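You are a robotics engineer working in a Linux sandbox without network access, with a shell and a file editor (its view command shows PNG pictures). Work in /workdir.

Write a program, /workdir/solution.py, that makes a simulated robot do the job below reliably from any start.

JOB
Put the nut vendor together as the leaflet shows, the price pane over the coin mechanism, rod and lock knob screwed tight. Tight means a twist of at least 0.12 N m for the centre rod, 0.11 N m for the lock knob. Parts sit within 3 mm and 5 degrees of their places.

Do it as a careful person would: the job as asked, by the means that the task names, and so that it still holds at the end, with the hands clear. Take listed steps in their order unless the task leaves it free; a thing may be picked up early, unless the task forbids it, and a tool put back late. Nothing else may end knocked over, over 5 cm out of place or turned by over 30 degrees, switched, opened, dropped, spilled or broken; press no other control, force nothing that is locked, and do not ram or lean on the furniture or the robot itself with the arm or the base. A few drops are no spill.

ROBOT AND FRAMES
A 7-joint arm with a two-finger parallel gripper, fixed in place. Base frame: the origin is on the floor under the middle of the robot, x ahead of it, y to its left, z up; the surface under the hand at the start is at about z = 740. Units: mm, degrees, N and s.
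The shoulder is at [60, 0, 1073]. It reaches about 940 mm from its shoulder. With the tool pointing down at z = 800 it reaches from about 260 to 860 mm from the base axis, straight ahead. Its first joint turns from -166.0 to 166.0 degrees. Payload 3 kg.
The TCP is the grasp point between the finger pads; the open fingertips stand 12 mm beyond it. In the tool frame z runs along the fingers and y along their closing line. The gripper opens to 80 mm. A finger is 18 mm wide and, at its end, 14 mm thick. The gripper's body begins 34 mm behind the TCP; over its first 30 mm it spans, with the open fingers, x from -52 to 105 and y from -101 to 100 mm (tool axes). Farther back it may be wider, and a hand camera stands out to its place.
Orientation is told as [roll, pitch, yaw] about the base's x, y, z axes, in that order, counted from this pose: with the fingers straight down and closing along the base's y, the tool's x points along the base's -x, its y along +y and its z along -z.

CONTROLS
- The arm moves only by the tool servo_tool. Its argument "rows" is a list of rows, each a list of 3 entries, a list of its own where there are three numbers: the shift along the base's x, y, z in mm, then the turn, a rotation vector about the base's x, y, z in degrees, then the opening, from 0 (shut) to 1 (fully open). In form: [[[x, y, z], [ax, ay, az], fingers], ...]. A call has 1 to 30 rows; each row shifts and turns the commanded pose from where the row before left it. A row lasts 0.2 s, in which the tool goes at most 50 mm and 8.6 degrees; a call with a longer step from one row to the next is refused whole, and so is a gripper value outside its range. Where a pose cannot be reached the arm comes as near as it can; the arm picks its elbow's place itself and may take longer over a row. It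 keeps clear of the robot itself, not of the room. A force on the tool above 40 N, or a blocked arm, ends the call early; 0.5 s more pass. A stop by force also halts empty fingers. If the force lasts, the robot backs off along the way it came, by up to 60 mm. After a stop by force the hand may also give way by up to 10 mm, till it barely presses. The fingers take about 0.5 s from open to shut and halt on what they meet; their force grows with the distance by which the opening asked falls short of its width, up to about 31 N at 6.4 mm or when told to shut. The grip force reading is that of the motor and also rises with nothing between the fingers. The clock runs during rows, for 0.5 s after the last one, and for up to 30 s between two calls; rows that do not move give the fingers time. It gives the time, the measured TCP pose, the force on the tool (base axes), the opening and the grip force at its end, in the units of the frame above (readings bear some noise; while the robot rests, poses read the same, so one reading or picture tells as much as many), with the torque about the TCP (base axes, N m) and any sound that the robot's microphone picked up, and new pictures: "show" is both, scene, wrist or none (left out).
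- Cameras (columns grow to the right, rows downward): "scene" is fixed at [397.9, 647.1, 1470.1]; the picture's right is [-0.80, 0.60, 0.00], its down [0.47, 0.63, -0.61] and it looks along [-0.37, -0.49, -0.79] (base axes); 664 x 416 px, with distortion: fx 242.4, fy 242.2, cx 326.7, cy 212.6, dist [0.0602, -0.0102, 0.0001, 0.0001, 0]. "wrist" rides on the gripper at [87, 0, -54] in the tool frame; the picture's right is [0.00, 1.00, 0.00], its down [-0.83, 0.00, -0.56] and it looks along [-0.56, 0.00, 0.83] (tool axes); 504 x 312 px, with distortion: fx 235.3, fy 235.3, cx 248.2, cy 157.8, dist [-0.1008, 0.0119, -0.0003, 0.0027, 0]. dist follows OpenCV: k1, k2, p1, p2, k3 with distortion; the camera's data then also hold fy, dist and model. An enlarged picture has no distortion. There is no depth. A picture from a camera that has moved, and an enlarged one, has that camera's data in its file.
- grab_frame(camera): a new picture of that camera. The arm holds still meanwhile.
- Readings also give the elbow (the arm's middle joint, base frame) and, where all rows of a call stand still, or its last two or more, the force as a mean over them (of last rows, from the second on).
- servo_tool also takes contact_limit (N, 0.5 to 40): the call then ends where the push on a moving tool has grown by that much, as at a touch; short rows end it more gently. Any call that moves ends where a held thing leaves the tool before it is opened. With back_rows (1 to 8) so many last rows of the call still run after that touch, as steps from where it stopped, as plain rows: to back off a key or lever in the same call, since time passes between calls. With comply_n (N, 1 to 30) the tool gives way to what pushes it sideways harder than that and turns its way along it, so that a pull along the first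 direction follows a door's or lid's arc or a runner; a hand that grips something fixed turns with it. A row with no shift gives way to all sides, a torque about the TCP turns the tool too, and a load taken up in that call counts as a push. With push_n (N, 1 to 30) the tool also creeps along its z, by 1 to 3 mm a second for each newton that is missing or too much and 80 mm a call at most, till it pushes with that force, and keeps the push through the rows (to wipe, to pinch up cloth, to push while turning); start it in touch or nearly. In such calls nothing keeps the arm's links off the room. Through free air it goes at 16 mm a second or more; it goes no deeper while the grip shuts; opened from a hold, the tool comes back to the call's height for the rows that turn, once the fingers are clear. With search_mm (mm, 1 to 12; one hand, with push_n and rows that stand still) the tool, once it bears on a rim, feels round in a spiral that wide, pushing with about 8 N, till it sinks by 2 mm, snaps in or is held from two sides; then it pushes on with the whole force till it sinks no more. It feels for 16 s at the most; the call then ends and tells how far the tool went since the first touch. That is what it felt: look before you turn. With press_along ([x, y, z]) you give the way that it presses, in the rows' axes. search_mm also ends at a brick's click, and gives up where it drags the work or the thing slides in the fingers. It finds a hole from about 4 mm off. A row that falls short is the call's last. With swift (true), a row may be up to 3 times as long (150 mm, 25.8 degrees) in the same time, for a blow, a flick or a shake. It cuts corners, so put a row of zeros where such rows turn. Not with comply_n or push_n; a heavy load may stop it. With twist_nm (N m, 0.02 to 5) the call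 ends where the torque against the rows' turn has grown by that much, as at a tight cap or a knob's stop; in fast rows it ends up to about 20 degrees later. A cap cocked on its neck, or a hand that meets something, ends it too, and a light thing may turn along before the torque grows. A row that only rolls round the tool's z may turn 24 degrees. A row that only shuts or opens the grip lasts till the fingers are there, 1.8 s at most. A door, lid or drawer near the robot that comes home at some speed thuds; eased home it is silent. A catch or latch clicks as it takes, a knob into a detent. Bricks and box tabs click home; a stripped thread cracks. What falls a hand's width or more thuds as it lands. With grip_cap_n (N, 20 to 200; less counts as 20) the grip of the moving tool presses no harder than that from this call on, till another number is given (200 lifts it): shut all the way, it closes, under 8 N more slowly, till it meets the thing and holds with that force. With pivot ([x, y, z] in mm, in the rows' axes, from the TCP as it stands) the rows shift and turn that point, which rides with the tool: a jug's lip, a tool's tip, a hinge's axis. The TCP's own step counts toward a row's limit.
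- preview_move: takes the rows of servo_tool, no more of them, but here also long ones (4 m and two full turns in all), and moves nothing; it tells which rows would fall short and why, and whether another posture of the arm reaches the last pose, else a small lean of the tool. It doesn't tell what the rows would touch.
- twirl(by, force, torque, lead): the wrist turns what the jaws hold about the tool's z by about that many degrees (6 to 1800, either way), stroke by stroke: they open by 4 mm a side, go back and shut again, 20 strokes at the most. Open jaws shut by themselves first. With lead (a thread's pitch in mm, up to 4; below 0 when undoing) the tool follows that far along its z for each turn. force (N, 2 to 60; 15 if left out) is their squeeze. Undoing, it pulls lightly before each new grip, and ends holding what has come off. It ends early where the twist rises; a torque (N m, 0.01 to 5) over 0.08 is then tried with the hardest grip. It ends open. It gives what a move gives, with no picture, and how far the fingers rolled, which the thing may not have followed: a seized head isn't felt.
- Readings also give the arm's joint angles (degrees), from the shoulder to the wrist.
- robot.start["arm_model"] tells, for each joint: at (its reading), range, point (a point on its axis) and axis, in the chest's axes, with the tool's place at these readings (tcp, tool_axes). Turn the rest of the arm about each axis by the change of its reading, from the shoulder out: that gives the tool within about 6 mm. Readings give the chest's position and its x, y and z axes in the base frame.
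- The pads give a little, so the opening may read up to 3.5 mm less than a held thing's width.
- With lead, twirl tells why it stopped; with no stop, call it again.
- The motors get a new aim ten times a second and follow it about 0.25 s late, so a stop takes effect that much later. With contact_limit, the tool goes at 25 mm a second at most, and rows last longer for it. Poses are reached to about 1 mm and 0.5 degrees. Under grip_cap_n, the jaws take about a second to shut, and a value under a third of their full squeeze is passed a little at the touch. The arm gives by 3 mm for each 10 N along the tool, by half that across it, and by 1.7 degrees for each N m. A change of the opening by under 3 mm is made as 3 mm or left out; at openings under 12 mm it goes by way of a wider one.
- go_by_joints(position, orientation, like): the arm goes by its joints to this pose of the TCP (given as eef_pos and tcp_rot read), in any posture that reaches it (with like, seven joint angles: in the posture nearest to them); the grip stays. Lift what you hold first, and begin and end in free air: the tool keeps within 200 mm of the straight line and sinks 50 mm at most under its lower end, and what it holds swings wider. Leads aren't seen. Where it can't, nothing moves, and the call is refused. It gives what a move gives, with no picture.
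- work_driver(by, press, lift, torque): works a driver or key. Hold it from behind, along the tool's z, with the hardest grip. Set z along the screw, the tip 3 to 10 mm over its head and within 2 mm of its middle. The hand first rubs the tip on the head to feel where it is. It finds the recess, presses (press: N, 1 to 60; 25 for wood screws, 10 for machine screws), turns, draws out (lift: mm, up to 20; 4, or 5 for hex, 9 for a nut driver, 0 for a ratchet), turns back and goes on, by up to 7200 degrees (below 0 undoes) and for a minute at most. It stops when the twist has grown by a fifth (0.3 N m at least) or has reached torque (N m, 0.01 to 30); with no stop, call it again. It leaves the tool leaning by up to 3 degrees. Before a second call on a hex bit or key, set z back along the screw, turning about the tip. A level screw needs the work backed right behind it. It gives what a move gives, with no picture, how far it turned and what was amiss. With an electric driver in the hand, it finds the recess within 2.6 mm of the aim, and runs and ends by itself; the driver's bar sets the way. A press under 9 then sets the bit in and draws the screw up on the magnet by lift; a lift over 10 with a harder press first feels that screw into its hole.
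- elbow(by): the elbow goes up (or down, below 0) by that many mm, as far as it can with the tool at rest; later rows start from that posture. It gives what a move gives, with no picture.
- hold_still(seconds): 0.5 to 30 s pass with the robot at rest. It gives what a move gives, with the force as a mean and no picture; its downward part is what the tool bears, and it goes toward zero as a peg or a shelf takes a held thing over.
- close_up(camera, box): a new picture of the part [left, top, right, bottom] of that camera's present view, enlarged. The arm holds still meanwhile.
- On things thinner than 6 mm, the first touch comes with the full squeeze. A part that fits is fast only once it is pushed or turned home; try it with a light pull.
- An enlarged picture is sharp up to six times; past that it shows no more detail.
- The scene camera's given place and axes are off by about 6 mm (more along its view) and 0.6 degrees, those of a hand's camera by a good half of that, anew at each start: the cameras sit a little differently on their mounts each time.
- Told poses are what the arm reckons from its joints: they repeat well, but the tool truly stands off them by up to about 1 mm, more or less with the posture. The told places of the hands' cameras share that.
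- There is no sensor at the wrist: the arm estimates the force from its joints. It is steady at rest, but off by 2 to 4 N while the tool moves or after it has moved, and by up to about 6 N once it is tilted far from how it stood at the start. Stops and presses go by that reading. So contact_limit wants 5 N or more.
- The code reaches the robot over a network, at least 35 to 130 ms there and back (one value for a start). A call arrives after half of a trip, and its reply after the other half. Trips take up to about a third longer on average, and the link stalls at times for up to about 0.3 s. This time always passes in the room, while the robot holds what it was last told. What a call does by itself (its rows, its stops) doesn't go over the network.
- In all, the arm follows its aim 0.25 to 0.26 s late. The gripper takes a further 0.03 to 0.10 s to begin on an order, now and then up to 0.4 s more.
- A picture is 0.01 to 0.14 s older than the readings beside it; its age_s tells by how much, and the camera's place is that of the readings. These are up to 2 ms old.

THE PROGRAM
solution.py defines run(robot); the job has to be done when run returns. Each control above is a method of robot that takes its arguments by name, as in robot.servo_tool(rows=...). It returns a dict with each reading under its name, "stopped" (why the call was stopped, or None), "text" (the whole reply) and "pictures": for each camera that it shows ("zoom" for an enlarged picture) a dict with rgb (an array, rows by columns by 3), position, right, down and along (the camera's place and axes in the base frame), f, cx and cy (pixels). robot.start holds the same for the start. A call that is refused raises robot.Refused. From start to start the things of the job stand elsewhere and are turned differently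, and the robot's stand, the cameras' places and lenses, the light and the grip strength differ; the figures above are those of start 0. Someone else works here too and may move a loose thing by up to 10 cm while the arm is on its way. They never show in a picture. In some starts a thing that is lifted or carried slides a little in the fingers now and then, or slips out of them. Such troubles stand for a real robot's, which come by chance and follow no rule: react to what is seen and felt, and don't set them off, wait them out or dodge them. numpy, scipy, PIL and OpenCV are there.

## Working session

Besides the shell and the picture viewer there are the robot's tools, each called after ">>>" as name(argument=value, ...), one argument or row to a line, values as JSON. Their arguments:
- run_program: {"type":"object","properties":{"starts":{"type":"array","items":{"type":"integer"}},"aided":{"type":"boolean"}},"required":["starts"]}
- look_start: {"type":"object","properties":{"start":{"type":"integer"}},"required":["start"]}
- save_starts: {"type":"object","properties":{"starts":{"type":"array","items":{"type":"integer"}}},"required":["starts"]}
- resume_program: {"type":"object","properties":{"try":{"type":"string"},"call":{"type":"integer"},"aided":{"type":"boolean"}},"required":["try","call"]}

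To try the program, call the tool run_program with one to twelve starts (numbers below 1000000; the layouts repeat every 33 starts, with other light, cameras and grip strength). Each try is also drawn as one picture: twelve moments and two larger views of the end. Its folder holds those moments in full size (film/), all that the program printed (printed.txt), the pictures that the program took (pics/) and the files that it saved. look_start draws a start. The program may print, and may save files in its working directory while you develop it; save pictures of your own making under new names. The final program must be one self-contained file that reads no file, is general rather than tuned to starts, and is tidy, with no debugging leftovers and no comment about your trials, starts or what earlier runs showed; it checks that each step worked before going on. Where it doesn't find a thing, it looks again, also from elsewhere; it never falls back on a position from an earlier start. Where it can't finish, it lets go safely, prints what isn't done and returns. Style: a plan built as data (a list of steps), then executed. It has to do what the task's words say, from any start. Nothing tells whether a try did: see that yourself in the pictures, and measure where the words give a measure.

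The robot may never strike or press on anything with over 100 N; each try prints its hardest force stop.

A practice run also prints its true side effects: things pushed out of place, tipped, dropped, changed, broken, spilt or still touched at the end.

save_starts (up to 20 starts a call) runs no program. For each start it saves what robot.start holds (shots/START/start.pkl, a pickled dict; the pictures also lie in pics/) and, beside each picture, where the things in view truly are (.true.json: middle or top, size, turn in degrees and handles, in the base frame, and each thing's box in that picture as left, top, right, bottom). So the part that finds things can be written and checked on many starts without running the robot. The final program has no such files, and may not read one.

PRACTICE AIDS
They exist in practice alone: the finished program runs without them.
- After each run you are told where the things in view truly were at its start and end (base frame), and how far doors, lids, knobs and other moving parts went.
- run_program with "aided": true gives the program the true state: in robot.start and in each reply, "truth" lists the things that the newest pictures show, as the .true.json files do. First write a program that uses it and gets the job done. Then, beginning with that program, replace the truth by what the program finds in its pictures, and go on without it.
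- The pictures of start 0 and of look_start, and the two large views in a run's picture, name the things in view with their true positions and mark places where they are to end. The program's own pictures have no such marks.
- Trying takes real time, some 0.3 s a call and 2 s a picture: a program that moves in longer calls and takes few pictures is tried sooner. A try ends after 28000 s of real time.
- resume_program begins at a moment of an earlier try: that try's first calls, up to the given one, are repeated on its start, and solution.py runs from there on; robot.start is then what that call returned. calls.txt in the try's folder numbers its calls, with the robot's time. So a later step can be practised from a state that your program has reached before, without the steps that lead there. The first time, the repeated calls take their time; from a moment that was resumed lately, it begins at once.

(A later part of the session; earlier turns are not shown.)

```bash
cd /workdir && cat dev/p2_vision.py dev/p4_arm.py
```

```text
# ---------------------------------------------------------------- pictures and fitting

class View:
    """A picture without distortion, its camera's pose, and the things that hide others in it."""

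    def __init__(self, picture, mount=np.eye(4), screens=()):
        self.rgb, self.f = picture["rgb"], picture["f"]
        self.centre = np.array([picture["cx"], picture["cy"]]) - 0.5
        axes = np.array([picture["right"], picture["down"], picture["along"]]).T
        self.told = frame(Rotation.from_matrix(axes).as_matrix(), picture["position"])
        self.pose = self.told @ mount
        self.size = np.array(self.rgb.shape[1::-1])
        self.screens = list(screens)
        self.smooth = cv2.GaussianBlur(self.rgb.astype(np.float32), (0, 0), 0.7)

    @property
    def eye(self):
        return self.pose[:3, 3]

    def project(self, points):
        q = (points - self.eye) @ self.pose[:3, :3]
        return q[..., :2] / np.maximum(q[..., 2:], 1.0) * self.f + self.centre

    def within(self, pixels, margin=3):
        return ((pixels > margin) & (pixels < self.size - 1 - margin)).all(-1)

    def scale(self, point):
        """Pixels to a millimetre at that point."""
        return self.f / max((point - self.eye) @ self.pose[:3, 2], 1.0)

    def colours(self, pixels):
        flat = pixels.reshape(len(pixels), -1, 2).astype(np.float32)
        got = cv2.remap(self.smooth, flat, None, cv2.INTER_CUBIC, borderMode=cv2.BORDER_REPLICATE)
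        return got.reshape(pixels.shape[:-1] + (3,))

    def hidden(self, points, others=()):
        out = np.zeros(len(points), bool)
        for shape, T in [*others, *self.screens]:
            out |= shape.hides(apply(inv(T), points), apply(inv(T), self.eye))
        return out

    def visible(self, shape, T, others=(), most=1500):
        """The shape's edge points and directions (own axes) that this view shows."""
        p, t, outward = (a[::1 + len(a) // most] for a in shape.edges_from(apply(inv(T), self.eye)))
        keep = self.within(self.project(apply(T, p)))
        keep &= norm(np.cross(unit(apply(inv(T), self.eye) - p), t)) > 0.2
        keep[keep] = ~self.hidden(apply(T, p[keep] + 0.15 * outward[keep]), [(shape, T), *others])
        return p[keep], t[keep]

    def lines(self, T, p, t):
        """Pixels of edge points and the unit normals of their edges in the picture."""
        at = self.project(apply(T, p))
        along = unit(self.project(apply(T, p + 0.1 * t)) - at)
        return at, np.c_[-along[:, 1], along[:, 0]]

    def edges_near(self, at, normal, reach):
        """For each point, the offset to the likeliest edge along its normal, and that edge's strength."""
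        steps = np.arange(-reach - 1.5, reach + 1.6, 0.5)
        along = np.c_[normal[:, 1], -normal[:, 0]]
        grid = at[:, None] + steps[:, None] * normal[:, None]
        strip = np.mean([self.colours(grid + k * along[:, None]) for k in (-1.5, 0, 1.5)], 0)
        slope = norm(strip[:, 2:] - strip[:, :-2])
        steps = steps[2:-2]
        left, mid, right = slope[:, :-2], slope[:, 1:-1], slope[:, 2:]
        strength = np.clip((mid - 1.5) / (mid + 5.0), 0, 1) * ((mid >= left) & (mid > right))
        best = np.argmax(strength * np.exp(-0.5 * (steps / (0.8 * reach)) ** 2), 1)
        pick = np.arange(len(at)), best
        bend = np.minimum(left[pick] - 2 * mid[pick] + right[pick], -1e-6)
        return steps[best] + np.clip(0.25 * (left[pick] - right[pick]) / bend, -0.5, 0.5), strength[pick]

    def strip_end(self, point, across, reach, second):
        """The end of a strip 3 mm wide, within reach of the point.

        There the strip changes its look, and again `second` mm on, while the ground beside it does not.
        """
        middles = point + np.arange(-reach, reach, 0.1)[:, None] * unit(np.cross(point - self.eye, across))
        lanes = np.array([-0.75, -0.25, 0.25, 0.75]) + np.array([[0], [-3.4], [3.4]])
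        pixels = self.project(middles[:, None, None] + lanes[..., None] * across)
        profile = cv2.blur(self.colours(pixels).mean(2), (1, 5))
        slope, middles = norm(profile[4:] - profile[:-4]), middles[2:-2]
        clarity = slope[:, 0] / (slope[:, 0] + 1.5 * slope[:, 1:].sum(1) + 30)
        clarity += 0.8 * np.roll(clarity, -round(10 * second))
        return middles[np.argmax(clarity * (1.5 + np.exp(-(norm(middles - point) / 2) ** 2)))]

    def strip_offset(self, points, across):
        """How far across from the points lies the middle of a strip 2 to 3 mm wide."""
        steps = np.arange(-34, 35) * 0.1
        profile = self.colours(self.project(points[:, None] + steps[:, None] * across)).mean(0)
        slope = np.convolve(norm(profile[2:] - profile[:-2]), [1, 2, 1], "same")
        middles = np.arange(17, len(slope) - 17)
        mirrored = sum(np.minimum(slope[middles - half], slope[middles + half]) for half in range(8, 18))
        return steps[1 + middles[np.argmax(mirrored)]]

    def responses(self, spread):
        """For eight edge directions, how clearly such an edge runs within `spread` pixels."""
        gx, gy = (cv2.Sobel(self.smooth, -1, *d, ksize=3) / 8 for d in ((1, 0), (0, 1)))
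        slopes = [norm(gx * np.cos(a) + gy * np.sin(a)) for a in np.arange(8) * np.pi / 8]
        size = 2 * int(spread) + 1
        kernel = cv2.getStructuringElement(cv2.MORPH_ELLIPSE, (size, size))
        out = []
        for k, slope in enumerate(slopes):
            clean = np.maximum(slope - 1.5 * slopes[k - 4] - 1.5, 0).astype(np.float32)
            out.append(cv2.GaussianBlur(cv2.dilate(clean / (clean + 5), kernel), (0, 0), 0.5 + 0.5 * spread))
        return np.array(out)


def scan(views, shape, poses, shifts, spread, others=(), keep=1):
    """Tries each pose with each shift, `spread` mm apart; gives the best shift of the best poses.

    A place that a like shape takes up does not count.
    """
    scores = np.zeros((len(poses), len(shifts)))
    for view in views:
        maps = view.responses(0.6 * spread * view.scale(apply(poses[0], shape.middle)))
        for score, T in zip(scores, poses):
            p, t = view.visible(shape, T, others, 500)
            if len(p) >= 12:
                normal = view.lines(T, p, t)[1]
                bins = np.round(np.arctan2(normal[:, 1], normal[:, 0]) * 8 / np.pi).astype(int) % 8
                at = view.project(apply(T, p) + shifts[:, None])
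                u, v = np.clip(np.round(at), 0, view.size - 1).astype(int).transpose(2, 0, 1)
                score += np.where(view.within(at, 0), maps[bins, v, u], 0.1).mean(1)
    middles = np.array([apply(T, shape.middle) for T in poses])[:, None] + shifts
    for twin in [at for other, at in others if (other.high == shape.high).all()]:
        scores[norm(middles - apply(twin, shape.middle)) < 12] = 0
    best = np.argsort(-scores.max(1), kind="stable")[:keep]
    return [shifted(poses[k], shifts[scores[k].argmax()]) for k in best if scores[k].any()]


def level_scan(view, shape, T, span, count, yaws, others, keep=1):
    """A scan over level shifts up to `span` and the given turns."""
    grid = np.linspace(-span, span, 2 * count + 1)
    poses = [nudged(T, np.array([0, 0, 0, 0, 0, yaw]), apply(T, shape.middle)) for yaw in yaws]
    return scan([view], shape, poses, np.array([(x, y, 0) for x in grid for y in grid]), span / count, others, keep)


def adjust(items, slack, values, reaches):
    """Finds the values that draw shapes' edges onto the edges in pictures.

    items: (view, shape, place, others), where place(values) is the shape's pose.
    slack: how far each value is expected to lie from zero.
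    Gives the values and, for each item, the numbers of edge points that fit and that are in view.
    """
    stiff = np.diag(1 / np.maximum(np.asarray(slack, float), 1e-3) ** 2)
    for k, reach in enumerate(reaches):
        if k in (0, 2):
            seen = [view.visible(shape, place(values), others) for view, shape, place, others in items]
        counts = np.array([len(p) for p, _ in seen])
        if counts.sum() < 10:
            return values, 0 * counts, counts
        rows, errors, strengths = [], [], []
        for (view, _, place, _), (p, t) in zip(items, seen):
            if len(p):
                at, normal = view.lines(place(values), p, t)
                offset, strength = view.edges_near(at, normal, reach)
                moved = [view.project(apply(place(values + step), p)) for step in 0.01 * np.eye(len(values))]
                rows.append(((np.array(moved) - at) * normal).sum(-1).T / 0.01)
                errors.append(offset)
                strengths.append(strength)
        J, error, strength = np.vstack(rows), np.concatenate(errors), np.concatenate(strengths)
        trust = strength * np.repeat(np.minimum(1.0, 60 / np.maximum(counts, 1)), counts) / 0.35 ** 2
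        step = np.zeros(len(values))
        for width in (1.5 * reach, 1.0 * reach, 0.7 * reach, 0.7 * reach):
            w = trust * np.clip(1 - ((error - J @ step) / width) ** 2, 0, 1) ** 2
            step = np.linalg.solve(J.T @ (J * w[:, None]) + stiff, J.T @ (w * error) - stiff @ values)
        values = values + step
    good = (np.abs(error - J @ step) < 0.9) & (strength > 0.2)
    return values, np.array([part.sum() for part in np.split(good, np.cumsum(counts)[:-1])]), counts


Fit = namedtuple("Fit", "pose share points")


def fit(views, shape, prior, slack, others=(), start=None, about=None, axes=np.eye(3), reaches=(6, 4, 2.5, 1.5, 1.5)):
    """The shape's pose in the views, and the share of its visible edge points that lie on edges.

    slack: the expected error of `prior`, as shifts (mm) and turns (degrees)
    along `axes` about the shape's point `about`. The search begins at `start`.
    """
    about = shape.middle if about is None else about
    pivot = apply(prior, about)

    def place(values):
        return nudged(prior, np.r_[axes @ values[:3], axes @ values[3:]], pivot)

    start = prior if start is None else start
    values = np.r_[(apply(start, about) - pivot) @ axes, turn_between(prior, start) @ axes]
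    values, good, counts = adjust([(view, shape, place, others) for view in views], slack, values, reaches)
    return Fit(place(values), good.sum() / max(counts.sum(), 1), int(counts.sum()))


ON_TABLE = (6, 6, 0.3, 0.1, 0.1, 6)
UNCALIBRATED = (6, 6, 6, 0.4, 0.4, 6)


def match(view, kind, rough, span, others=(), any_yaw=False, slack=ON_TABLE):
    """The best fit of a part on the level of a rough pose, within `span` of it."""
    shape = kind.shape
    step = np.clip(400 / norm(rough[:2, :3] @ (shape.high - shape.low)), 2.5, 8)
    yaws = np.arange(0, kind.period, step) if any_yaw else step * np.arange(-2, 3)
    fits = [Fit(rough, 0.0, 0)]
    yaws, fine_yaws = (yaws, [-step / 3, 0, step / 3]) if kind.period else ([0], [0])
    for coarse in level_scan(view, shape, rough, span, 10, yaws, others, 3):
        for fine in level_scan(view, shape, coarse, 1 + span / 8, 5, fine_yaws, others):
            fits.append(fit([view], shape, fine, slack, others, reaches=(4, 3, 2, 1.5, 1.5)))
    best = max(fits, key=lambda found: found.share)
    if any_yaw and kind.period == 360 and best.points:
        pivot = apply(best.pose, (0, kind.patch[2], shape.middle[2]))
        for yaw in (90, 180, 270):
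            turned = nudged(best.pose, np.array([0, 0, 0, 0, 0, yaw]), pivot)
            fits.append(fit([view], shape, turned, slack, others, reaches=(4, 3, 2, 1.5, 1.5)))
    return max(fits, key=lambda found: found.share)


def jostled(kind, T, by):
    """T turned at random by about that many degrees; a slender part with corners by more about its axis."""
    angles = DICE.normal(0, by, 3) * (1, 1, 2.7 if kind.period and kind.shape.tall else 1)
    return T @ nudged(np.eye(4), np.r_[0, 0, 0, angles], kind.shape.middle)


def match_fallen(views, kind, lean, place, others):
    """The best fit of a part that lies at about that lean near the place, in a view from above and slanting ones.

    Its share is cut where other things would hide much of the part, and is none if it would lie in the table.
    """
    shape = kind.shape.all_round
    lying = kind._replace(shape=shape, period=360 if lean % 180 else kind.period)
    poses = [match(views[0], lying, place @ shape.resting(lean), 30, others, any_yaw=True).pose]
    for spread, rise in ((3, 5), (2, 3), (1.3, 2), (0.8, 2)):
        poses += [jostled(kind, T, 2.4 * spread) for T in poses for _ in range(24 // len(poses))]
        shifts = np.vstack([np.zeros(3), spread * DICE.normal(0, (2.5, 2.5, rise), (1000, 3))])
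        poses = scan(views, shape, poses, shifts, spread, others, 4) or poses[:1]
    fits = [fit(views, shape, T, (2, 2, 2, 3, 3, 3), others, reaches=(5, 4, 3, 2.5, 2, 2)) for T in poses]
    T, share, points = max(fits, key=lambda found: found.share * found.points ** 0.5)
    whole = sum(len(view.visible(shape, T)[0]) for view in views)
    sunk = max(0, TABLE - apply(T, shape.outline)[:, 2].min())
    return Fit(shifted(T, sunk * UP), share * min(1, points / (0.7 * whole + 1)) * (sunk < 4), points)


# ---------------------------------------------------------------- the arm

DOWN = np.diag([-1.0, 1.0, -1.0])
SHOULDER = np.array([60.0, 0.0, 1073.0])
NEAREST, FARTHEST = 222, 713
UPPER_ARM, FOREARM, WRIST = 326.6, 392.8, 56.0


class Trouble(Exception):
    """A step did not go as it should."""


def tool_pose(at, yaw, tilt=0.0):
    """Fingers down at that yaw; a tilt above 0 raises the camera's side."""
    return frame(turn((0, 0, yaw)) @ turn((0, tilt, 0)) @ DOWN, at)


def bearing(point):
    return np.degrees(np.arctan2(point[1], point[0] - SHOULDER[0]))


def radius(point):
    return np.hypot(point[0] - SHOULDER[0], point[1])


def heading(T):
    return np.degrees(np.arctan2(-T[0, 1], T[1, 1]))


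def twist(T):
    """The tool's yaw against the arm's bearing, counted within the last joint's range."""
    return wrap(heading(T) - bearing(T[:3, 3]) - 45) + 45


def stretch(T):
    """The distance from the shoulder to the wrist that the pose takes."""
    d = T[:3, 3] - 207 * T[:3, 2] - SHOULDER
    along = d @ T[:3, 2]
    return np.hypot(norm(d - along * T[:3, 2]) - 88, along)


def wrist_of(T):
    """Where the forearm ends with the tool at T, and the direction of the hinge there."""
    top = T[:3, 3] - 207 * T[:3, 2]
    left = unit(np.cross(top - SHOULDER, T[:3, 2]))
    return top - 88 * np.cross(T[:3, 2], left), left


def wrist_balls(T):
    """The middles of balls of the radius WRIST that wrap the wrist and the forearm's end."""
    wrist, left = wrist_of(T)
    back = unit(UP - unit((wrist - SHOULDER) * (1, 1, 0)))
    offsets = ((0, 0), (40, 0), (78, 0), (78, 70), (50, 150))
    return np.array([T[:3, 3] - 207 * T[:3, 2], *[wrist + aside * left + along * back for aside, along in offsets]])


def bend(T):
    """The angle by which the tool is bent from the forearm's line toward the arm's foot."""
    d = wrist_of(T)[0] - SHOULDER
    inner = np.arccos(np.clip((FOREARM ** 2 + d @ d - UPPER_ARM ** 2) / (2 * FOREARM * norm(d)), -1, 1))
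    tool = np.arctan2(T[:2, 2] @ unit(d[:2]), -T[2, 2])
    return np.degrees(np.arccos(-d[2] / norm(d)) - inner - tool) - 12


def reachable(T):
    return NEAREST < stretch(T) < FARTHEST and -108 < twist(T) < 198 and bend(T) > -48


def farther(T, by=2.0):
    """T, shifted away from the arm's foot."""
    return shifted(T, by * unit((T[:3, 3] - SHOULDER) * (1, 1, 0)))


def within_reach(T):
    """T, drawn in toward the arm's foot or pushed out from it as far as it has to be."""
    while stretch(T) > FARTHEST and radius(T[:3, 3]) > 300:
        T = farther(T, -2)
    while stretch(T) < NEAREST:
        T = farther(T)
    return T


def sweep(A, B, pace):
    """Poses from A to B round the arm's foot, turning the way that the wrist allows."""
    ends = [np.array([radius(T[:3, 3]), bearing(T[:3, 3]), T[2, 3], twist(T)]) for T in (A, B)]
    leans = [Rotation.from_matrix(turn((0, 0, -heading(T))) @ T[:3, :3] @ DOWN).as_rotvec(degrees=True) for T in (A, B)]
    d = ends[1] - ends[0]
    length = norm(np.array([d[0], np.radians(d[1]) * max(ends[0][0], ends[1][0]), d[2]]))
    n = int(max(length / 42, norm(np.r_[d[1] + d[3], leans[1] - leans[0]]) / 7.7) / pace) + 1
    out = []
    for share in np.arange(1, n + 1) / n:
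        r, b, z, t = ends[0] + share * d
        lean = leans[0] + share * (leans[1] - leans[0])
        out.append(frame(turn((0, 0, b + t)) @ turn(lean) @ DOWN,
                         (SHOULDER[0] + r * np.cos(np.radians(b)), r * np.sin(np.radians(b)), z)))
    return out


def step_between(A, B):
    """The shift and the turn that lead from pose A to pose B."""
    return np.r_[B[:3, 3] - A[:3, 3], turn_between(A, B)]


def part_way(A, B, share):
    return nudged(A, share * step_between(A, B), A[:3, 3])


def line(A, B, step=40.0):
    """Poses from A to B on a straight line."""
    move = step_between(A, B)
    n = int(max(norm(move[:3]) / step, norm(move[3:]) / min(7.8, step))) + 1
    return [part_way(A, B, k / n) for k in range(1, n + 1)]


def eased(start, poses):
    """The poses with a slow first and last row; none if they go nowhere."""
    if norm(step_between(start, poses[-1])) < 0.01:
        return []
    return [part_way(start, poses[0], 0.3), *poses[:-1], part_way([start, *poses][-2], poses[-1], 0.7), poses[-1]]


class Arm:
    """Keeps the measured pose and the commanded one, and turns poses into rows."""

    def __init__(self, robot):
        self.robot, self.opening = robot, 80.0
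        self.read(robot.start)
        self.aim = self.pose

    def read(self, reply):
        turned = Rotation.from_euler("xyz", reply["tcp_rot"], degrees=True).as_matrix()
        self.pose = frame(turned @ DOWN, reply["eef_pos"])
        self.width, self.joints = reply["width"], reply["joint angles"]
        return reply["stopped"]

    def call(self, control, **arguments):
        """Works a control of the robot; gives the reason if it was stopped."""
        try:
            return self.read(control(**arguments))
        except self.robot.Refused as refusal:
            raise Trouble(f"the robot refused a move ({refusal})") from None

    @property
    def at(self):
        return self.pose[:3, 3]

    def rows(self, poses):
        return [[(B[:3, 3] - A[:3, 3]).tolist(), turn_between(A, B).tolist(), self.opening / 80]
                for A, B in zip([self.aim, *poses], poses)]

    def follow(self, poses, **options):
        """Goes through the poses; gives the reason if it was stopped."""
        for k in range(0, len(poses), 30):
            stopped = self.call(self.robot.servo_tool, rows=self.rows(poses[k:k + 30]), **options)
            self.aim = poses[k:k + 30][-1]
            if stopped or "push_n" in options or norm(self.at - self.aim[:3, 3]) > 8:
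                self.aim = self.pose
                return stopped
        return None

    def move(self, T, step=40.0, **options):
        return self.follow(line(self.aim, T, step), **options)

    def shift(self, by, step=40.0, **options):
        return self.move(shifted(self.aim, by), step, **options)

    def roll(self, by, step=7.8, **options):
        return self.move(nudged(self.aim, np.r_[0, 0, 0, by * UP], self.aim[:3, 3]), step, **options)

    def fingers(self, opening, **options):
        self.opening = float(np.clip(opening, 0, 80))
        self.follow([self.aim], **options)

    def twirl(self, by, squeeze, torque, pitch):
        """Screws a part on; gives whether the twist rose to the torque."""
        stopped = self.call(self.robot.twirl, by=by, force=squeeze, torque=torque, lead=pitch)
        self.aim, self.opening = self.pose, self.width
        return "rose to the torque" in (stopped or "")

    def wound_up(self, limit):
        """Whether the elbow has drifted to one side by more than the limit, or the wrist is past its working range."""
        drift = np.abs([self.joints[0] - bearing(self.at), self.joints[2]]).max()
        return drift > limit or not -114 < twist(self.pose) < 204 or abs(self.joints[6] + twist(self.pose)) > 120

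    def unwind(self, T):
        """Goes by the joints to a pose in free air, with the elbow straight up; a wide swing is made in stages."""
        angles = Rotation.from_matrix(T[:3, :3] @ DOWN).as_euler("xyz", degrees=True).tolist()
        usual = np.array([bearing(T[:3, 3]), 0, 0, 120, 0, 60, -twist(T)])
        share = 1.0
        for _ in range(8):
            try:
                like = self.joints + share * (usual - self.joints)
                self.call(self.robot.go_by_joints, position=T[:3, 3].tolist(), orientation=angles, like=like.tolist())
            except Trouble:
                share /= 2
                continue
            self.aim = self.pose
            if share == 1:
                return
            share = 1.0

    def error(self, T, point=(0, 0, 0)):
        """The shift of a point of the tool, and the turn, that are missing to the pose T."""
        return np.r_[apply(T, point) - apply(self.pose, point), turn_between(self.pose, T)]

    def corrected(self, T):
        """The aim that should bring the tool to T, given how far it now lags its aim."""
        return nudged(T, self.error(self.aim), T[:3, 3])

    def land(self, T, point=(0, 0, 0)):
        """Brings a point of the tool exactly to where the pose T has it.

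        The joints stick on very small moves, so each correction comes down from a little hop.
        """
        for k in range(12):
            error = self.error(T, point)
            if norm(error[:2]) <= 0.25 + 0.025 * k and abs(error[2]) <= 1.0 and norm(error[3:]) <= 0.5 + 0.02 * k:
                break
            aim = nudged(self.aim, max(0.35, 0.9 - 0.25 * k) * error, apply(self.aim, point))
            stopped = self.follow([*line(self.aim, shifted(aim, 5 * UP)), shifted(aim, 2.5 * UP), aim])
            if stopped:
                return stopped
        return None
```

```bash
cd /workdir && cat dev/p5_bench.py
```

```text
# ---------------------------------------------------------------- finding things

CELL = 4.0


def colour_classes(view):
    """Masks of the picture's colours, judged against the green of the table."""
    log = np.log(np.maximum(view.smooth, 0) + 4)
    green = log[..., 1] - (log[..., 0] + log[..., 2]) / 2
    table = (green > 0.11) & (green < 0.27) & (np.abs(log[..., 0] - log[..., 2]) < 0.28)
    if table.mean() < 0.03:
        return None
    log = log - np.median(log[table], 0)
    a, b, light = log[..., 0] - log[..., 1], log[..., 2] - log[..., 1], log.max(-1)
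    plain = (a > 0.075) & (a < 0.33) & (b > 0.02) & (b < 0.35)
    return {"table": (np.abs(a) < 0.08) & (np.abs(b) < 0.08),
            "red": (a > 0.38) & (b > -0.1) & (b < 0.3),
            "orange": (b < -0.42) & (a > 0.3 - 0.2 * b),
            "yellow": (b < -0.65) & (a < 0.28 - 0.2 * b),
            "wood": (a > 0.26) & (a < 0.56) & (b < -0.06) & (b > -0.5),
            "blue": (b > 0.3) & (a < 0.08),
            "white": plain & (light > 0.3),
            "paper": plain & (light > -0.05),
            "dark": plain & (light < -0.08),
            "grey": plain | (light < -0.9)}


def silhouette(view, items):
    """A mask of the pixels that the shapes cover."""
    mask = np.zeros(view.rgb.shape[:2], np.uint8)
    for shape, T in items:
        for prism in shape.prisms:
            if not prism.cut:
                pixels = np.clip(view.project(apply(T, prism.corners)), -3000, 3000)
                cv2.fillConvexPoly(mask, cv2.convexHull(np.round(pixels).astype(np.int32)), 1)
    return cv2.dilate(mask, np.ones((5, 5), np.uint8)) > 0


def largest_patch(mask, opening):
    """The convex outline (cells) of a mask's largest piece."""
    mask = cv2.morphologyEx(mask.astype(np.uint8), cv2.MORPH_OPEN, np.ones((opening, opening), np.uint8))
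    contours = cv2.findContours(mask, cv2.RETR_EXTERNAL, cv2.CHAIN_APPROX_SIMPLE)[0]
    return cv2.convexHull(max(contours, key=cv2.contourArea)) if contours else None


class Chart:
    """What wide views show, laid out on a level grid round the robot."""

    ORIGIN, SIZE = np.array([-500.0, -1100.0]), (420, 550)

    def __init__(self, views, table=None):
        self.views = [(view, classes) for view, classes in zip(views, map(colour_classes, views)) if classes]
        self.xy = self.ORIGIN + CELL * np.stack(np.meshgrid(*map(np.arange, self.SIZE)), -1)
        self.table = table
        if table is None:
            self.table = np.zeros(self.xy.shape[:2], np.uint8)
            outline = largest_patch(self.layer("table", 0) > 0.4, 7)
            if outline is not None:
                cv2.fillConvexPoly(self.table, outline, 1)

    def layer(self, colour, height, others=()):
        """How surely each cell shows the colour at that height, leaving out what the others hide."""
        points = np.dstack([self.xy, np.full(self.xy.shape[:2], TABLE + height)])
        total, weight = np.zeros((2, *points.shape[:2]))
        for view, classes in self.views:
            free = ~silhouette(view, [*view.screens, *others])
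            pair = np.dstack([classes[colour] & free, free]).astype(np.float32)
            got = cv2.remap(pair, view.project(points).astype(np.float32), None, cv2.INTER_LINEAR)
            steep = unit(view.eye - points)[..., 2] ** 4
            total, weight = total + steep * got[..., 0], weight + steep * got[..., 1]
        return (total / (weight + 0.01)).astype(np.float32)

    def on_table(self, point):
        cell = np.round((point[:2] - self.ORIGIN) / CELL).astype(int)
        return (cell >= 0).all() and (cell < self.SIZE).all() and self.table[cell[1], cell[0]] > 0

    def candidates(self, kind, others, level, count=7):
        """Rough poses at which the colours suggest such a part, the likeliest first."""
        width, length, middle, height = kind.patch
        layer = self.layer(kind.colour, level - TABLE + height, others)
        layer *= cv2.erode(self.table, np.ones((7, 7), np.uint8))
        half = int(np.hypot(width, length) / 2 / CELL) + 5
        offsets = CELL * np.stack(np.meshgrid(*[np.arange(-half, half + 1)] * 2), -1)
        yaws = np.arange(0, 90 if width == length else 180, 10)
        scores = []
        for yaw in yaws:
            beyond = (np.abs(offsets @ pose(yaw=yaw)[:2, :2]) - (width / 2, length / 2)).max(-1)
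            inside, ring = beyond <= 0, (beyond > 2) & (beyond < 16)
            scores.append(cv2.filter2D(layer, -1, inside / inside.sum() - 0.7 * ring / ring.sum()))
        best, yaw = np.max(scores, 0), yaws[np.argmax(scores, 0)]
        best[norm(self.xy - SHOULDER[:2]) > 930] = 0
        for shape, T in others:
            if shape is LEAFLET.shape:
                local = (self.xy - T[:2, 3]) @ T[:2, :2]
                best[((local > shape.low[:2] - 25) & (local < shape.high[:2] + 25)).all(-1)] = 0
        for _ in range(count):
            cell = np.unravel_index(best.argmax(), best.shape)
            if best[cell] < 0.08:
                return
            yield pose(*self.xy[cell], level, yaw[cell]) @ pose(0, -middle)
            best[norm(self.xy - self.xy[cell]) < 20 + 0.5 * max(width, length)] = 0

    def leaflet(self):
        """The pose of the leaflet's lower edge: the side of the largest sheet that faces the robot."""
        paper = ((self.layer("paper", 0) > 0.45) & (self.table > 0)).astype(np.uint8)
        outline = largest_patch(cv2.morphologyEx(paper, cv2.MORPH_CLOSE, np.ones((3, 3), np.uint8)), 3)
        if outline is None:
            return None
        corners = self.ORIGIN + CELL * cv2.approxPolyDP(outline, 3, True)[:, 0]
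        sides = [((a + b) / 2, b - a) for a, b in zip(corners, np.roll(corners, -1, 0))]
        middle, along = max(sides, key=lambda side: np.linalg.det([side[1], unit(side[0] - SHOULDER[:2])]))
        return pose(*middle, TABLE, np.degrees(np.arctan2(along[1], along[0]))) if norm(along) > 200 else None


class Thing:
    """A part, where it stood at first and is now believed to be, the level on which it stands and what it stands in."""

    def __init__(self, kind, T, level=TABLE, carrier=None):
        self.kind, self.shape, self.first = kind, kind.shape, T
        self.pose, self.level, self.carrier = T, level, carrier
        self.astray = False

    @property
    def root(self):
        return self.carrier.root if self.carrier else self

    @property
    def middle(self):
        return apply(self.pose, self.shape.middle)

    @property
    def corners(self):
        return apply(self.pose, self.shape.corners)


def ring_pose(r, angle, z, tilt):
    return tool_pose((SHOULDER[0] + r * np.cos(np.radians(angle)), r * np.sin(np.radians(angle)), z), angle, tilt)


class Bench:
    """The arm, its camera and all that is known of the things on the table."""

    def __init__(self, robot):
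        self.robot, self.arm = robot, Arm(robot)
        self.lens = robot.start["pictures"]["wrist"]
        self.camera = inv(self.arm.pose) @ View(self.lens).told
        self.mount = np.eye(4)
        self.things, self.chart = [], None
        self.held, self.in_hand = None, None

    def all(self, kind):
        return [thing for thing in self.things if thing.kind is kind]

    def others(self, *left_out):
        """Shapes and poses of the things, but for the given ones."""
        if self.held:
            self.held.pose = self.arm.pose @ self.in_hand
        return [(thing.shape, thing.pose) for thing in self.things if thing not in left_out]

    def relocate(self, thing, T):
        """Notes a thing's new pose; what stands in it goes along."""
        for rider in self.things:
            if rider.carrier is thing:
                self.relocate(rider, T @ inv(thing.pose) @ rider.pose)
        thing.pose = T

    @contextlib.contextmanager
    def supposing(self):
        """Lets things be moved in thought; afterwards they are noted where they were."""
        noted = [(thing.pose, thing.level, thing.carrier) for thing in self.things]
        try:
            yield
        finally:
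            for thing, state in zip(self.things, noted):
                thing.pose, thing.level, thing.carrier = state

    # ------------------------------------------------------------ moving

    def headroom(self, T):
        """How far the tool must rise from T to pass well over everything."""
        fingers = apply(T, finger_shape(round(self.arm.opening)).corners)
        pieces = [fingers, *[apply(T, prism.corners) for prism in PALM.prisms]]
        pieces += [middle + WRIST * SIX_WAYS for middle in wrist_balls(T)]
        if self.held:
            pieces.append(apply(T @ self.in_hand, self.held.shape.corners))
        rise = TABLE + 25 - min(piece[:, 2].min() for piece in pieces)
        for shape, place in self.others(self.held):
            back = inv(upright(place, place[2, 3]))
            for piece in pieces:
                q = apply(back, piece)
                under = ((q.min(0) - 15 < shape.highs) & (q.max(0) + 15 > shape.lows))[:, :2].all(1)
                if under.any():
                    rise = max(rise, shape.highs[under, 2].max() + 18 - q[:, 2].min())
        return rise

    def route(self, goal):
        """Poses that lead up, over everything on the way, and down to the goal; a squat load is kept low."""
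        start = self.arm.aim
        pace = 0.7 if self.held else 1
        climb = 22 if self.held and not self.held.shape.tall else 0
        gain = max(0, goal[2, 3] - start[2, 3])
        path = [start, *sweep(start, shifted(goal, (start[2, 3] - goal[2, 3]) * UP), pace)]
        needs = [max(z + self.headroom(within_reach(shifted(T, z * UP))) for z in {0, gain}) for T in path[1:]]
        needs = np.maximum.accumulate([0, *needs, gain])
        rises = [(needs[k + 1:] - climb * np.arange(len(path) - k)).max() for k in range(len(path))]
        path = [within_reach(shifted(T, rise * UP)) for T, rise in zip(path, rises)]
        across = [T for A, B in zip(path, path[1:]) for T in line(A, B, 49)]
        poses = []
        for leg in (line(start, path[0]), across, line(path[-1], goal)):
            poses += eased((poses or [start])[-1], leg)
        return poses

    def unwind(self):
        """Rises well over everything and brings the joints back to their usual posture."""
        arm = self.arm
        clear = shifted(arm.aim, max(0, self.headroom(arm.aim)) * UP)
        high = shifted(arm.aim, (TABLE + (500 if self.held else 420) - arm.aim[2, 3]) * UP)
        high = farther(high, np.clip(radius(arm.at), 400, 600) - radius(arm.at))
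        arm.follow(eased(arm.aim, [*line(arm.aim, within_reach(clear)), *line(within_reach(clear), high)]))
        arm.unwind(nudged(high, np.r_[0, 0, 0, (45 - twist(high)) * UP], high[:3, 3]))

    def travel(self, goal):
        """Goes to the goal; if the arm falls short, it tries once more from its usual posture."""
        arm = self.arm
        for unwinding in (arm.wound_up(80 if self.held else 35), True):
            if unwinding:
                self.unwind()
            stopped = arm.follow(self.route(goal))
            if stopped:
                raise Trouble(f"the arm was stopped on its way ({stopped})")
            if norm(arm.error(goal)) < 6:
                return
        raise Trouble("the arm cannot get to its goal")

    def dip_to(self, goal):
        """Goes to a goal that may lie between taller things, feeling its way down there; False if it meets one."""
        depth = self.headroom(goal) - 15
        self.travel(within_reach(shifted(goal, depth * UP)) if depth > 0 else goal)
        return depth <= 0 or not self.arm.move(goal, 8, contact_limit=10)

    def aimed(self, point, distance, turned, tilt):
        """The tool's pose whose camera looks at the point from that distance."""
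        T = tool_pose((0, 0, 0), bearing(point) + turned, tilt)
        return shifted(T, point - apply(T @ self.camera, (0, 0, distance)))

    def go_above(self, T):
        """Goes to T, or as near to it as the arm's reach and the things below allow."""
        self.travel(within_reach(shifted(T, max(0, self.headroom(T)) * UP)))

    def overlook(self, point, turned=0):
        """Goes high over the point, to see it from as straight above as the arm allows."""
        poses = [self.aimed(point, (TABLE + 420 - point[2]) / np.cos(np.radians(34 - tilt)), turned, tilt)
                 for tilt in (30, 22, 14, 6, -2, -10)]
        self.travel(within_reach(next((T for T in poses if stretch(T) < 660), poses[-1])))

    # ------------------------------------------------------------ looking

    def pixels(self, points):
        """Where the points lie in the hand camera's plain picture."""
        q = apply(inv(self.arm.pose @ self.camera @ self.mount), points)
        q = q[:, :2] / np.maximum(q[:, 2:], 20)
        square_radius = np.minimum((q ** 2).sum(1, keepdims=True), 2)
        k1, k2 = self.lens["dist"][:2]
        q = q * (1 + k1 * square_radius + k2 * square_radius ** 2)
        return q * self.lens["f"] + (self.lens["cx"], self.lens["cy"])

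    def picture(self, points=None, margin=8.0):
        """A view from the hand, enlarged so that it just holds the points with a margin (mm)."""
        size = np.array(self.lens["rgb"].shape[1::-1], float)
        middle, half = size / 2, size / 2
        if points is not None:
            around = margin * np.array([(1, 0, 0), (-1, 0, 0), (0, 1, 0), (0, -1, 0)])
            at = np.clip(self.pixels((points[:, None] + around).reshape(-1, 3)), 0, size)
            half = size / 2 * np.clip((np.ptp(at, axis=0) / size).max(), 1 / 6, 1)
            middle = np.clip((at.min(0) + at.max(0)) / 2, half, size - half)
        box = np.clip(np.r_[middle - half, middle + half], 0, np.r_[size, size]).round(1).tolist()
        shot = self.robot.close_up(camera="wrist", box=box)["pictures"]["zoom"]
        return View(shot, self.mount, [(finger_shape(round(self.arm.width)), self.arm.pose)])

    def in_good_view(self, points):
        eye = self.arm.pose @ self.camera
        q = apply(inv(eye), points)
        steep = unit(eye[:3, 3] - points)[:, 2].min() > 0.8
        return steep and q[:, 2].min() > 150 and (np.abs(q[:, :2] / q[:, 2:] + (0, 0.12)) < (0.75, 0.38)).all()

    def inspect(self, kind, rough, others, turned=0):
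        """Takes a close look at a place where such a part may stand."""
        corners = apply(rough, kind.shape.corners)
        if turned or not self.in_good_view(corners):
            self.overlook(corners.mean(0), turned)
        slack = ON_TABLE if self.all(BODY) else UNCALIBRATED
        return match(self.picture(corners, 30), kind, rough, 24, others, any_yaw=True, slack=slack)

    def find(self, kind, chart, others, turned=0, level=TABLE):
        """The pose of such a part among what the chart suggests, or None."""
        for rough in chart.candidates(kind, others, level):
            found = self.inspect(kind, rough, others, turned)
            if found.share >= kind.enough and found.points > 30:
                return found.pose
        return None

    def draw_chart(self, offset=0):
        """Looks over the whole table, from an inner ring of places and then from an outer one."""
        views = []
        way = 1 if bearing(self.arm.at) < 0 else -1
        for angle in way * np.arange(-80, 81, 40) + offset:
            self.travel(ring_pose(400, angle, 1170, 20))
            views.append(self.picture())
        self.chart = Chart(views)
        for angle in way * np.arange(104, -105, -26) + offset:
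            if self.chart.on_table(ring_pose(720, angle, 0, 0)[:3, 3]):
                self.travel(ring_pose(650, angle, 1130, 14))
                views.append(self.picture())
        self.chart = Chart(views)

    def calibrate(self, body):
        """Finds how the camera really sits on the hand, from views of the body from four sides."""
        views = []
        body.pose = upright(body.pose, TABLE)
        for turned, tilt, distance in ((170, 28, 285), (90, 0, 285), (10, -20, 285), (-80, 0, 285), (0, 25, 370)):
            T = self.aimed(body.middle, distance, turned, tilt)
            T = T if reachable(T) else self.aimed(body.middle, distance, turned, tilt / 4 + 8)
            if reachable(T):
                self.go_above(T)
                views.append(self.picture(body.corners))
        seen = [match(view, BODY, body.pose, 14, slack=UNCALIBRATED).pose for view in views]

        def mount(values):
            return frame(turn(values[3:6]), values[:3])

        def place(k, values):
            T = shifted(nudged(body.pose, values[6:12], body.middle), values[12 + 3 * k:15 + 3 * k])
            return views[k].pose @ inv(views[k].told @ mount(values)) @ T

        slack = np.r_[3, 3, 3, 0.3, 0.3, 0.3, ON_TABLE, [0.25] * 3 * len(views)]
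        values = np.r_[np.zeros(12), np.ravel([T[:3, 3] - body.pose[:3, 3] for T in seen])]
        items = [(view, body.shape, functools.partial(place, k), ()) for k, view in enumerate(views)]
        values, good, counts = adjust(items, slack, values, (6, 5, 4, 3, 2, 1.5, 1.5))
        if len(views) < 2 or good.sum() < 0.4 * counts.sum():
            raise Trouble("the camera could not be calibrated on the body")
        self.mount, body.pose = mount(values), nudged(body.pose, values[6:12], body.middle)
        for view, _ in self.chart.views:
            view.pose = view.told @ self.mount

    def yellowness(self, pane, views):
        """The share of yellow where a pane at that pose would bear the price label."""
        label = apply(pane, [(x, 0, z) for x in range(-36, 37, 6) for z in range(50, 79, 4)])
        total, weight = 0.0, 0.02
        for view, classes in views:
            at = view.project(label)
            u, v = np.round(at[view.within(at) & ~view.hidden(label)]).astype(int).T
            facing = abs(unit(view.eye - label[0]) @ pane[:3, 1]) * view.scale(label[0]) / len(label)
            total, weight = total + facing * classes["yellow"][v, u].sum(), weight + facing * len(u)
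        return total / weight

    def add(self, kind, T):
        """Notes a thing, and with a rack the parts that stand in it."""
        thing = Thing(kind, T)
        self.things.append(thing)
        if kind is POST_RACK:
            self.things += [Thing(POST, T @ pose(x, y, 5), TABLE + 5, thing) for x, y in POST_HOLES]
            self.things.append(Thing(ROD, T @ pose(*ROD_HOLE, 5), TABLE + 5, thing))
        if kind is PANE_RACK:
            places = sorted((T @ pose(0, y, 5) for y in SLOTS), key=lambda at: -self.yellowness(at, self.chart.views))
            self.things += [Thing(PANE if k else PRICE_PANE, at, TABLE + 5, thing) for k, at in enumerate(places)]
        return thing

    def take_stock(self):
        """Finds all parts; what is missed is looked for again from other places."""
        missing = [BODY, LID, DECK, POST_RACK, PANE_RACK, DRAWER, WHEEL, COVER, SLEEVE, SLEEVE, SLEEVE, MECHANISM, KNOB]
        for offset, turned in ((0, 0), (13, 50), (-9, -50)):
            self.draw_chart(offset)
            leaflet = None if self.all(LEAFLET) else self.chart.leaflet()
            if leaflet is not None:
                self.add(LEAFLET, leaflet)
            for kind in list(missing):
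                T = self.find(kind, self.chart, self.others(), turned)
                if T is not None:
                    missing.remove(kind)
                    thing = self.add(kind, T)
                    if kind is BODY:
                        self.calibrate(thing)
            if not missing:
                return
        raise Trouble("not found: " + ", ".join(kind.name for kind in missing))

    def recheck(self, thing, span=6):
        """Looks at a thing where it should stand and notes its exact pose; False if it is gone, None if hidden."""
        view = self.picture(thing.corners, span + 2)
        found = match(view, thing.kind, upright(thing.pose, thing.level), span, self.others(thing))
        if found.points < 40 or (self.held and found.points < 250 and found.share < 0.8):
            return None
        if found.share < thing.kind.enough:
            return False
        self.relocate(thing, found.pose)
        return True

    def locate(self, thing):
        """Makes sure where a thing stands, with a free view of it."""
        self.overlook(thing.middle)
        if not self.recheck(thing, 12):
            self.seek(thing)

    def room(self, thing, T):
        """The distance from the thing's footprint, were it at T, to the other things; 0 near the table's edge."""
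        shape = thing.shape
        if not all(map(self.chart.on_table, apply(T, shape.corners + 25 * np.sign(shape.corners))[::2])):
            return 0
        footprint = apply(T, list(itertools.product(*np.linspace(shape.low, shape.high, 8).T[:2], [1.0])))
        return min(other.shape.distance(apply(inv(other.pose), footprint))
                   for other in self.things if other is not thing and not other.carrier)

    def free_places(self, part, ample=70):
        """Poses on the table within easy reach where the part has room, near ones with ample room first."""
        yaws = (0, 45, 90, 135) if part.kind.period else (0,)
        grid = itertools.product(range(360, 700, 40), range(-100, 101, 5), yaws)
        places = [pose(*ring_pose(r, angle, TABLE, 0)[:3, 3], angle + yaw) for r, angle, yaw in grid]
        rooms = [(self.room(part, T), T) for T in places]
        rooms.sort(key=lambda pair: norm(pair[1][:3, 3] - part.middle) / 10 - min(pair[0], ample))
        return [T for room, T in rooms if room > 12]

    def seek(self, thing):
        """Finds a thing that is not where it stood: near that place, else anywhere on the table."""
        group = [other for other in self.things if other.root is thing.root]
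        for turned in (0, 70, -60, None):
            if turned is None:
                self.draw_chart(7)
            else:
                self.overlook(thing.middle, turned)
            chart = self.chart if turned is None else Chart([self.picture()], self.chart.table)
            T = self.find(thing.kind, chart, self.others(*group), turned or 0, thing.level)
            if T is not None:
                period = thing.kind.period or 1
                T = T @ pose(yaw=period * round((yaw_of(thing.pose) - yaw_of(T)) / period))
                self.relocate(thing.root, T @ inv(thing.pose) @ thing.root.pose)
                return
        raise Trouble(f"the {thing.kind.name} cannot be found")

    def ground(self, point, others):
        """A pose on whatever lies uppermost under the point."""
        column = np.r_[point[:2], TABLE] + np.arange(230)[:, None] * UP
        solid = [column[shape.holds(apply(inv(T), column)), 2].max(initial=TABLE) for shape, T in others]
        return pose(*point[:2], max(solid))

    def survey(self, part, place):
        """The likeliest pose of a part that lies near the place in any way, from three views."""
        size = norm(part.shape.high - part.shape.low) / 2
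        middle = place[:3, 3] + 0.7 * size * UP
        around = middle + (size + 20) * SIX_WAYS
        self.overlook(middle)
        views = [self.picture(around)]
        for turned in (0, 90):
            self.go_above(self.aimed(middle, 300, turned, 0))
            views.append(self.picture(around))
        fits = [match_fallen(views, part.kind, lean, place, self.others(part)) for lean in (0, *part.kind.leans)]
        return max(fits, key=lambda found: found.share)

    def fallen_pose(self, part, point):
        """The pose of a part that has fallen near the point, once it is in the middle of the views; else None."""
        fits, enough = [], part.kind.enough_fallen
        while len(fits) < 3:
            found = self.survey(part, self.ground(point, self.others(part)))
            fits.append(found)
            before, point = point, apply(found.pose, part.shape.middle)
            if found.share < 0.7 * enough or (found.share > enough and norm((point - before)[:2]) < 14):
                break
        best = max(fits, key=lambda found: found.share)
        return best.pose if best.share > enough else None

    def fall_places(self, part):
        """Where a fallen part may be: below the hand, where its colour shows near by, back on its way, anywhere."""
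        yield part.middle
        views = []
        for turned in (0, 90):
            self.overlook(np.r_[part.middle[:2], TABLE], turned)
            views.append(self.picture())
        yield from self.coloured_places(part, Chart(views, self.chart.table))
        back = (part.first[:3, 3] - part.middle) * (1, 1, 0)
        yield from (part.middle + length * unit(back) for length in range(45, min(int(norm(back)), 180), 45))
        self.draw_chart(7)
        yield from self.coloured_places(part, self.chart)

    def coloured_places(self, part, chart):
        known = self.others(part, *self.all(POST_RACK), *self.all(PANE_RACK))
        return [apply(T, (0, part.kind.patch[2], 0)) for T in chart.candidates(part.kind, known, TABLE, 3)]

    def search(self, part):
        """Finds a fallen part and notes how it lies; False if it is not found."""
        poses = (self.fallen_pose(part, point) for point in self.fall_places(part))
        T = next((T for T in poses if T is not None), None)
        if T is None:
            return False
        if abs(lean_of(T)) < 5:
            T = upright(T, TABLE if T[2, 3] < TABLE + 2 else T[2, 3])
        if not (part.carrier and T[2, 2] == 1 and norm(T[:3, 3] - part.pose[:3, 3]) < 4):
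            part.carrier, part.level = None, T[2, 3]
        part.pose = T
        return True
```

```bash
cd /workdir && cat dev/p6_grasp.py
```

```text
# ---------------------------------------------------------------- choosing a grasp

ANY = tuple(np.arange(7.5, 360, 15))
TILTS = (0, 8, -8, 16, -16, 22, -22, 28, -28, 31, 34, -34, 37, 40, -40, 46, -46, 52, -52, -60)
HOVER = 45.0

# at: the TCP on the part; yaws: the tool's yaws there; spare: how much wider than the part the fingers open
# skew: how far the fingers come down askew on a thin wall, which turns to them as they close
Grip = namedtuple("Grip", "at yaws width spare skew", defaults=(0,))

GRIPS = {
    MECHANISM.name: [Grip((0, -1.8, 49.3), (0, 180), 8.5, 14), Grip((0, 0, 40), (90, 270), 59.7, 14)],
    DRAWER.name: [Grip((0, 0, 66), (90, 270), 4, 16), Grip((0, 0, 46), (0, 180), 40.3, 14)],
    DECK.name: [Grip((x, y, 24.5), yaws, 23.9, 11)
                for x, y, yaws in ((53, 0, (90, 270)), (-53, 0, (90, 270)), (0, 53, (0, 180)))],
    WHEEL.name: [Grip((0, 0, 27), ANY, 22.2, 14)],
    SLEEVE.name: [Grip((0, 0, 26.5), ANY, 27, 14)],
    COVER.name: [Grip((0, -28, 17), (90, 270), 3.4, 16)],
    ROD.name: [Grip((0, 0, 80), ANY, 16, 12)],
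    POST.name: [Grip((0, 0, 107), (0, 90, 180, 270), 13.8, 12)],
    PANE.name: [Grip((0, 0, 89), (0, 180), 3, 15)],
    PRICE_PANE.name: [Grip((0, 0, 89), (0, 180), 3, 15)],
    LID.name: [Grip((0, 0, 23), (0, 90, 180, 270), 39.3, 14)],
    KNOB.name: [Grip((0, 0, 15), ANY, 27, 14)],
}


def skewed(kind, offsets=(0,), skews=(-22, 22, -45, 45)):
    """Variants of a part's first grip, askew and off its middle."""
    grip = GRIPS[kind.name][0]
    return [grip._replace(at=(x, *grip.at[1:]), spare=grip.spare + 32 * np.tan(np.radians(abs(skew))), skew=skew)
            for x in offsets for skew in (0, *skews) if x or skew]


# grips that only serve to move a part on the table
MAKESHIFTS = {
    MECHANISM.name: skewed(MECHANISM, (0, -16, 16)),
    DRAWER.name: skewed(DRAWER),
    COVER.name: [Grip((0, -28, 17), (0, 180), 21.2, 12), *skewed(COVER)],
    POST.name: skewed(POST, skews=(-11, 11)),
    LID.name: [Grip((0, 0, 23), ANY, 39.3, 14)],
    KNOB.name: [Grip((0, 0, 21), ANY, 27, 14)],
}

# grips on a part that lies: across it, or on its two ends; yaws count from its x
LYING_GRIPS = {
    MECHANISM.name: [Grip((0, 0, 32), (0, 180), 59.7, 14), Grip((0, 0, 20), (0, 180), 59.7, 14),
                     Grip((0, -2, 22), (90, 270), 44, 14)],
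    DRAWER.name: [Grip((0, 0, 61), (0, 180), 4, 16)],
    SLEEVE.name: [Grip((0, 0, 15), (0, 180), 27, 12), Grip((0, 0, 10), (90, 270), 20.2, 16)],
    ROD.name: [Grip((0, 0, z), (0, 180), 16, 12) for z in (71, 40, 10)],
    POST.name: [Grip((0, 0, z), (0, 180), 13.8, 12) for z in (84, 100, 55)],
    KNOB.name: [Grip((0, 0, 11), (0, 180), 27, 12), Grip((0, 0, 9.5), (90, 270), 19.1, 12)],
}

# pick, tool: the tool's pose on the part before and after the fingers close
# turn: the part's yaw on its seat; early: how far above the seat it is let go
Grasp = namedtuple("Grasp", "cost grip pick tool turn early")


def grips_of(kind, makeshift):
    return GRIPS[kind.name] + (MAKESHIFTS.get(kind.name, []) if makeshift else [])


def grip_pose(grip, yaw, tilt):
    """The tool's pose on the part; tilted fingers reach no lower than upright ones."""
    T = tool_pose(grip.at, yaw, tilt)
    return shifted(T, (grip.at[2] - 11.5 - apply(T, [(-9, 0, 11.5), (9, 0, 11.5)])[:, 2].min()) * UP)


def release_opening(grip):
    return max(grip.width + 9, 12.5)


def clearance(T, opening, items, pads=True):
    """The least distance from the hand at T to the shapes and the table; below 0 if they meet.

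    The wrist's distance counts for less, as its place is known only roughly.
    """
    fingers, balls = finger_shape(round(opening), pads), wrist_balls(T)
    tips = apply(T, np.vstack([p.corners for p in (*PALM.prisms, *fingers.prisms)]))
    least, drops = tips[:, 2].min() - TABLE, np.array([0, 1, 2, 4, 8])
    for shape, place in items:
        back = inv(place)
        least = min(least, (shape.distance(apply(back, balls)) - WRIST - 10) / 4)
        q = apply(back, tips)
        if least > 0 and (q.min(0) < shape.high + 12).all() and (q.max(0) > shape.low - 12).all():
            walls = apply(inv(back @ T), shape.walls[shape.walls[:, 2] > q[:, 2].min() - 12])
            sunk = shape.holds(np.vstack([q - drop * UP for drop in drops])).reshape(len(drops), -1).any(1)
            least = min(least, PALM.distance(walls, 12), fingers.distance(walls, 12), *(drops[sunk] - 1))
    return least


def strain(T, rise):
    """How awkward the arm is at T and `rise` above it; infinite if it cannot get there."""
    if not (reachable(T) and reachable(shifted(T, rise * UP))):
        return np.inf
    reach = max(0, stretch(T) - 670, 270 - stretch(T)) / 8
    return reach + max(0, -20 - bend(T)) / 4 + max(0, abs(twist(T) - 45) - 110) / 12 + abs(twist(T)) / 150


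def crowding(gap):
    return np.inf if gap < 0.4 else 6 / (gap + 1) if gap < 12 else 0.0


def room_to_take(kind, start, grip, tool, others):
    """The open hand's clearance from the part itself and from the others."""
    T, opening = start @ tool, grip.width + grip.spare
    return min(clearance(T, opening, [(kind.shape, start)], pads=False), clearance(T, opening, others))


def likenesses(kind, T):
    """The poses that a fallen part at T may be taken to have; one that can roll has its x level in them."""
    if T[2, 2] > 0.85 or kind.period > 90:
        return [T]
    T = T @ pose(yaw=np.degrees(np.arctan2(-T[2, 0], T[2, 1])))
    if kind is POST:
        return [T, T @ frame(turn((0, 180, 0)), (0, 0, kind.shape.high[2]))]
    return [T @ pose(yaw=yaw) for yaw in range(0, 180 if T[2, 2] < -0.98 else 1, 30)]


def lying_tools(kind, lean):
    """Grips and tool poses on a part that lies at that lean, with the fingers' tips below the gripped point."""
    T = kind.shape.resting(lean)
    for grip, depth in itertools.product(LYING_GRIPS.get(kind.name, ()), (9, 3)):
        x, y, z = apply(T, grip.at)
        for yaw, tilt in itertools.product(grip.yaws, (46, 38, 28, 14, 0, -14, -24, -40)):
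            if yaw % 180 == 0 or abs(T[2, 2]) < 0.3:
                above = grip._replace(at=(x, y, max(z - depth, 2) + 11.5))
                yield grip, inv(T) @ grip_pose(above, yaw - 90, tilt), 9 - depth


def fallen_grasps(kind, start, others):
    """The ways to take a part that lies or leans, the easiest first: each is a pose of the part and a grasp."""
    ways = []
    for T in likenesses(kind, start):
        usual = [(grip, grip_pose(grip, yaw, 0), 0) for grip in GRIPS[kind.name] for yaw in grip.yaws]
        for grip, tool, cost in usual if T[2, 2] > 0.85 else lying_tools(kind, np.degrees(np.arctan2(*T[2, 1:3]))):
            cost += strain(T @ tool, HOVER)
            if cost < np.inf:
                cost += crowding(room_to_take(kind, T, grip, tool, others))
                ways.append((T, Grasp(cost, grip, tool, tool, 0, 0)))
    return sorted((way for way in ways if way[1].cost < np.inf), key=lambda way: way[1].cost)


def takeable(kind, start, others, spare=0):
    """Whether some grasp picks the part up, with that much room and reach to spare."""
    if abs(lean_of(start)) > 5:
        return bool(fallen_grasps(kind, start, others))
    tools = ((grip, grip_pose(grip, yaw + grip.skew, tilt))
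             for tilt in TILTS for grip in grips_of(kind, True) for yaw in grip.yaws)
    return any(strain(farther(start, 2 * spare) @ tool, HOVER) < np.inf
               and crowding(room_to_take(kind, start, grip, tool, others) - spare) < np.inf for grip, tool in tools)


def choose_grasp(kind, start, seat, entry, others, shunned=()):
    """The easiest grasp with which a part can be both taken at `start` and brought to its seat, or None."""
    options = []
    for grip in grips_of(kind, makeshift=not entry):
        for yaw, tilt in itertools.product(grip.yaws, TILTS):
            tool = grip_pose(grip, yaw, tilt)
            taking = strain(start @ grip_pose(grip, yaw + grip.skew, tilt), HOVER) + abs(tilt) / 5 + max(0, -tilt) / 10
            taking += 4 * (grip not in GRIPS[kind.name]) + abs(grip.skew) / 10
            taking += 8 * sum(norm(turn_between(tool, old)) < 40 for old in shunned)
            for turned in np.arange(0, 360, kind.period or 15) if taking < np.inf else ():
                cost = taking + strain(seat @ pose(yaw=turned) @ tool, entry + 15)
                options.append((cost, grip, yaw, tilt, turned))

    @functools.lru_cache(maxsize=None)
    def at_pick(grip, yaw, tilt):
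        return crowding(room_to_take(kind, start, grip, grip_pose(grip, yaw + grip.skew, tilt), others))

    @functools.lru_cache(maxsize=None)
    def at_seat(grip, yaw, tilt, turned):
        T = seat @ pose(yaw=turned) @ grip_pose(grip, yaw, tilt)
        cheapest = (np.inf, 0)
        for early in (0, 1, 2, 4, 7, 10):
            if early <= 0.3 * entry and 1.5 * early < cheapest[0]:
                gap = clearance(shifted(T, early * UP), release_opening(grip), others)
                cheapest = min(cheapest, (crowding(gap) + 1.5 * early, early))
        return cheapest

    best = None
    for cost, grip, yaw, tilt, turned in sorted(options):
        if cost >= (best.cost if best else np.inf):
            break
        if at_pick(grip, yaw, tilt) < np.inf:
            same = (grip, (yaw + turned) % 360, tilt, 0) if grip.yaws is ANY else (grip, yaw, tilt, turned)
            placing, early = at_seat(*same)
            cost += at_pick(grip, yaw, tilt) + placing
            if cost < (best.cost if best else np.inf):
                pick, tool = grip_pose(grip, yaw + grip.skew, tilt), grip_pose(grip, yaw, tilt)
                best = Grasp(cost, grip, pick, tool, turned, early)
    return best
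```

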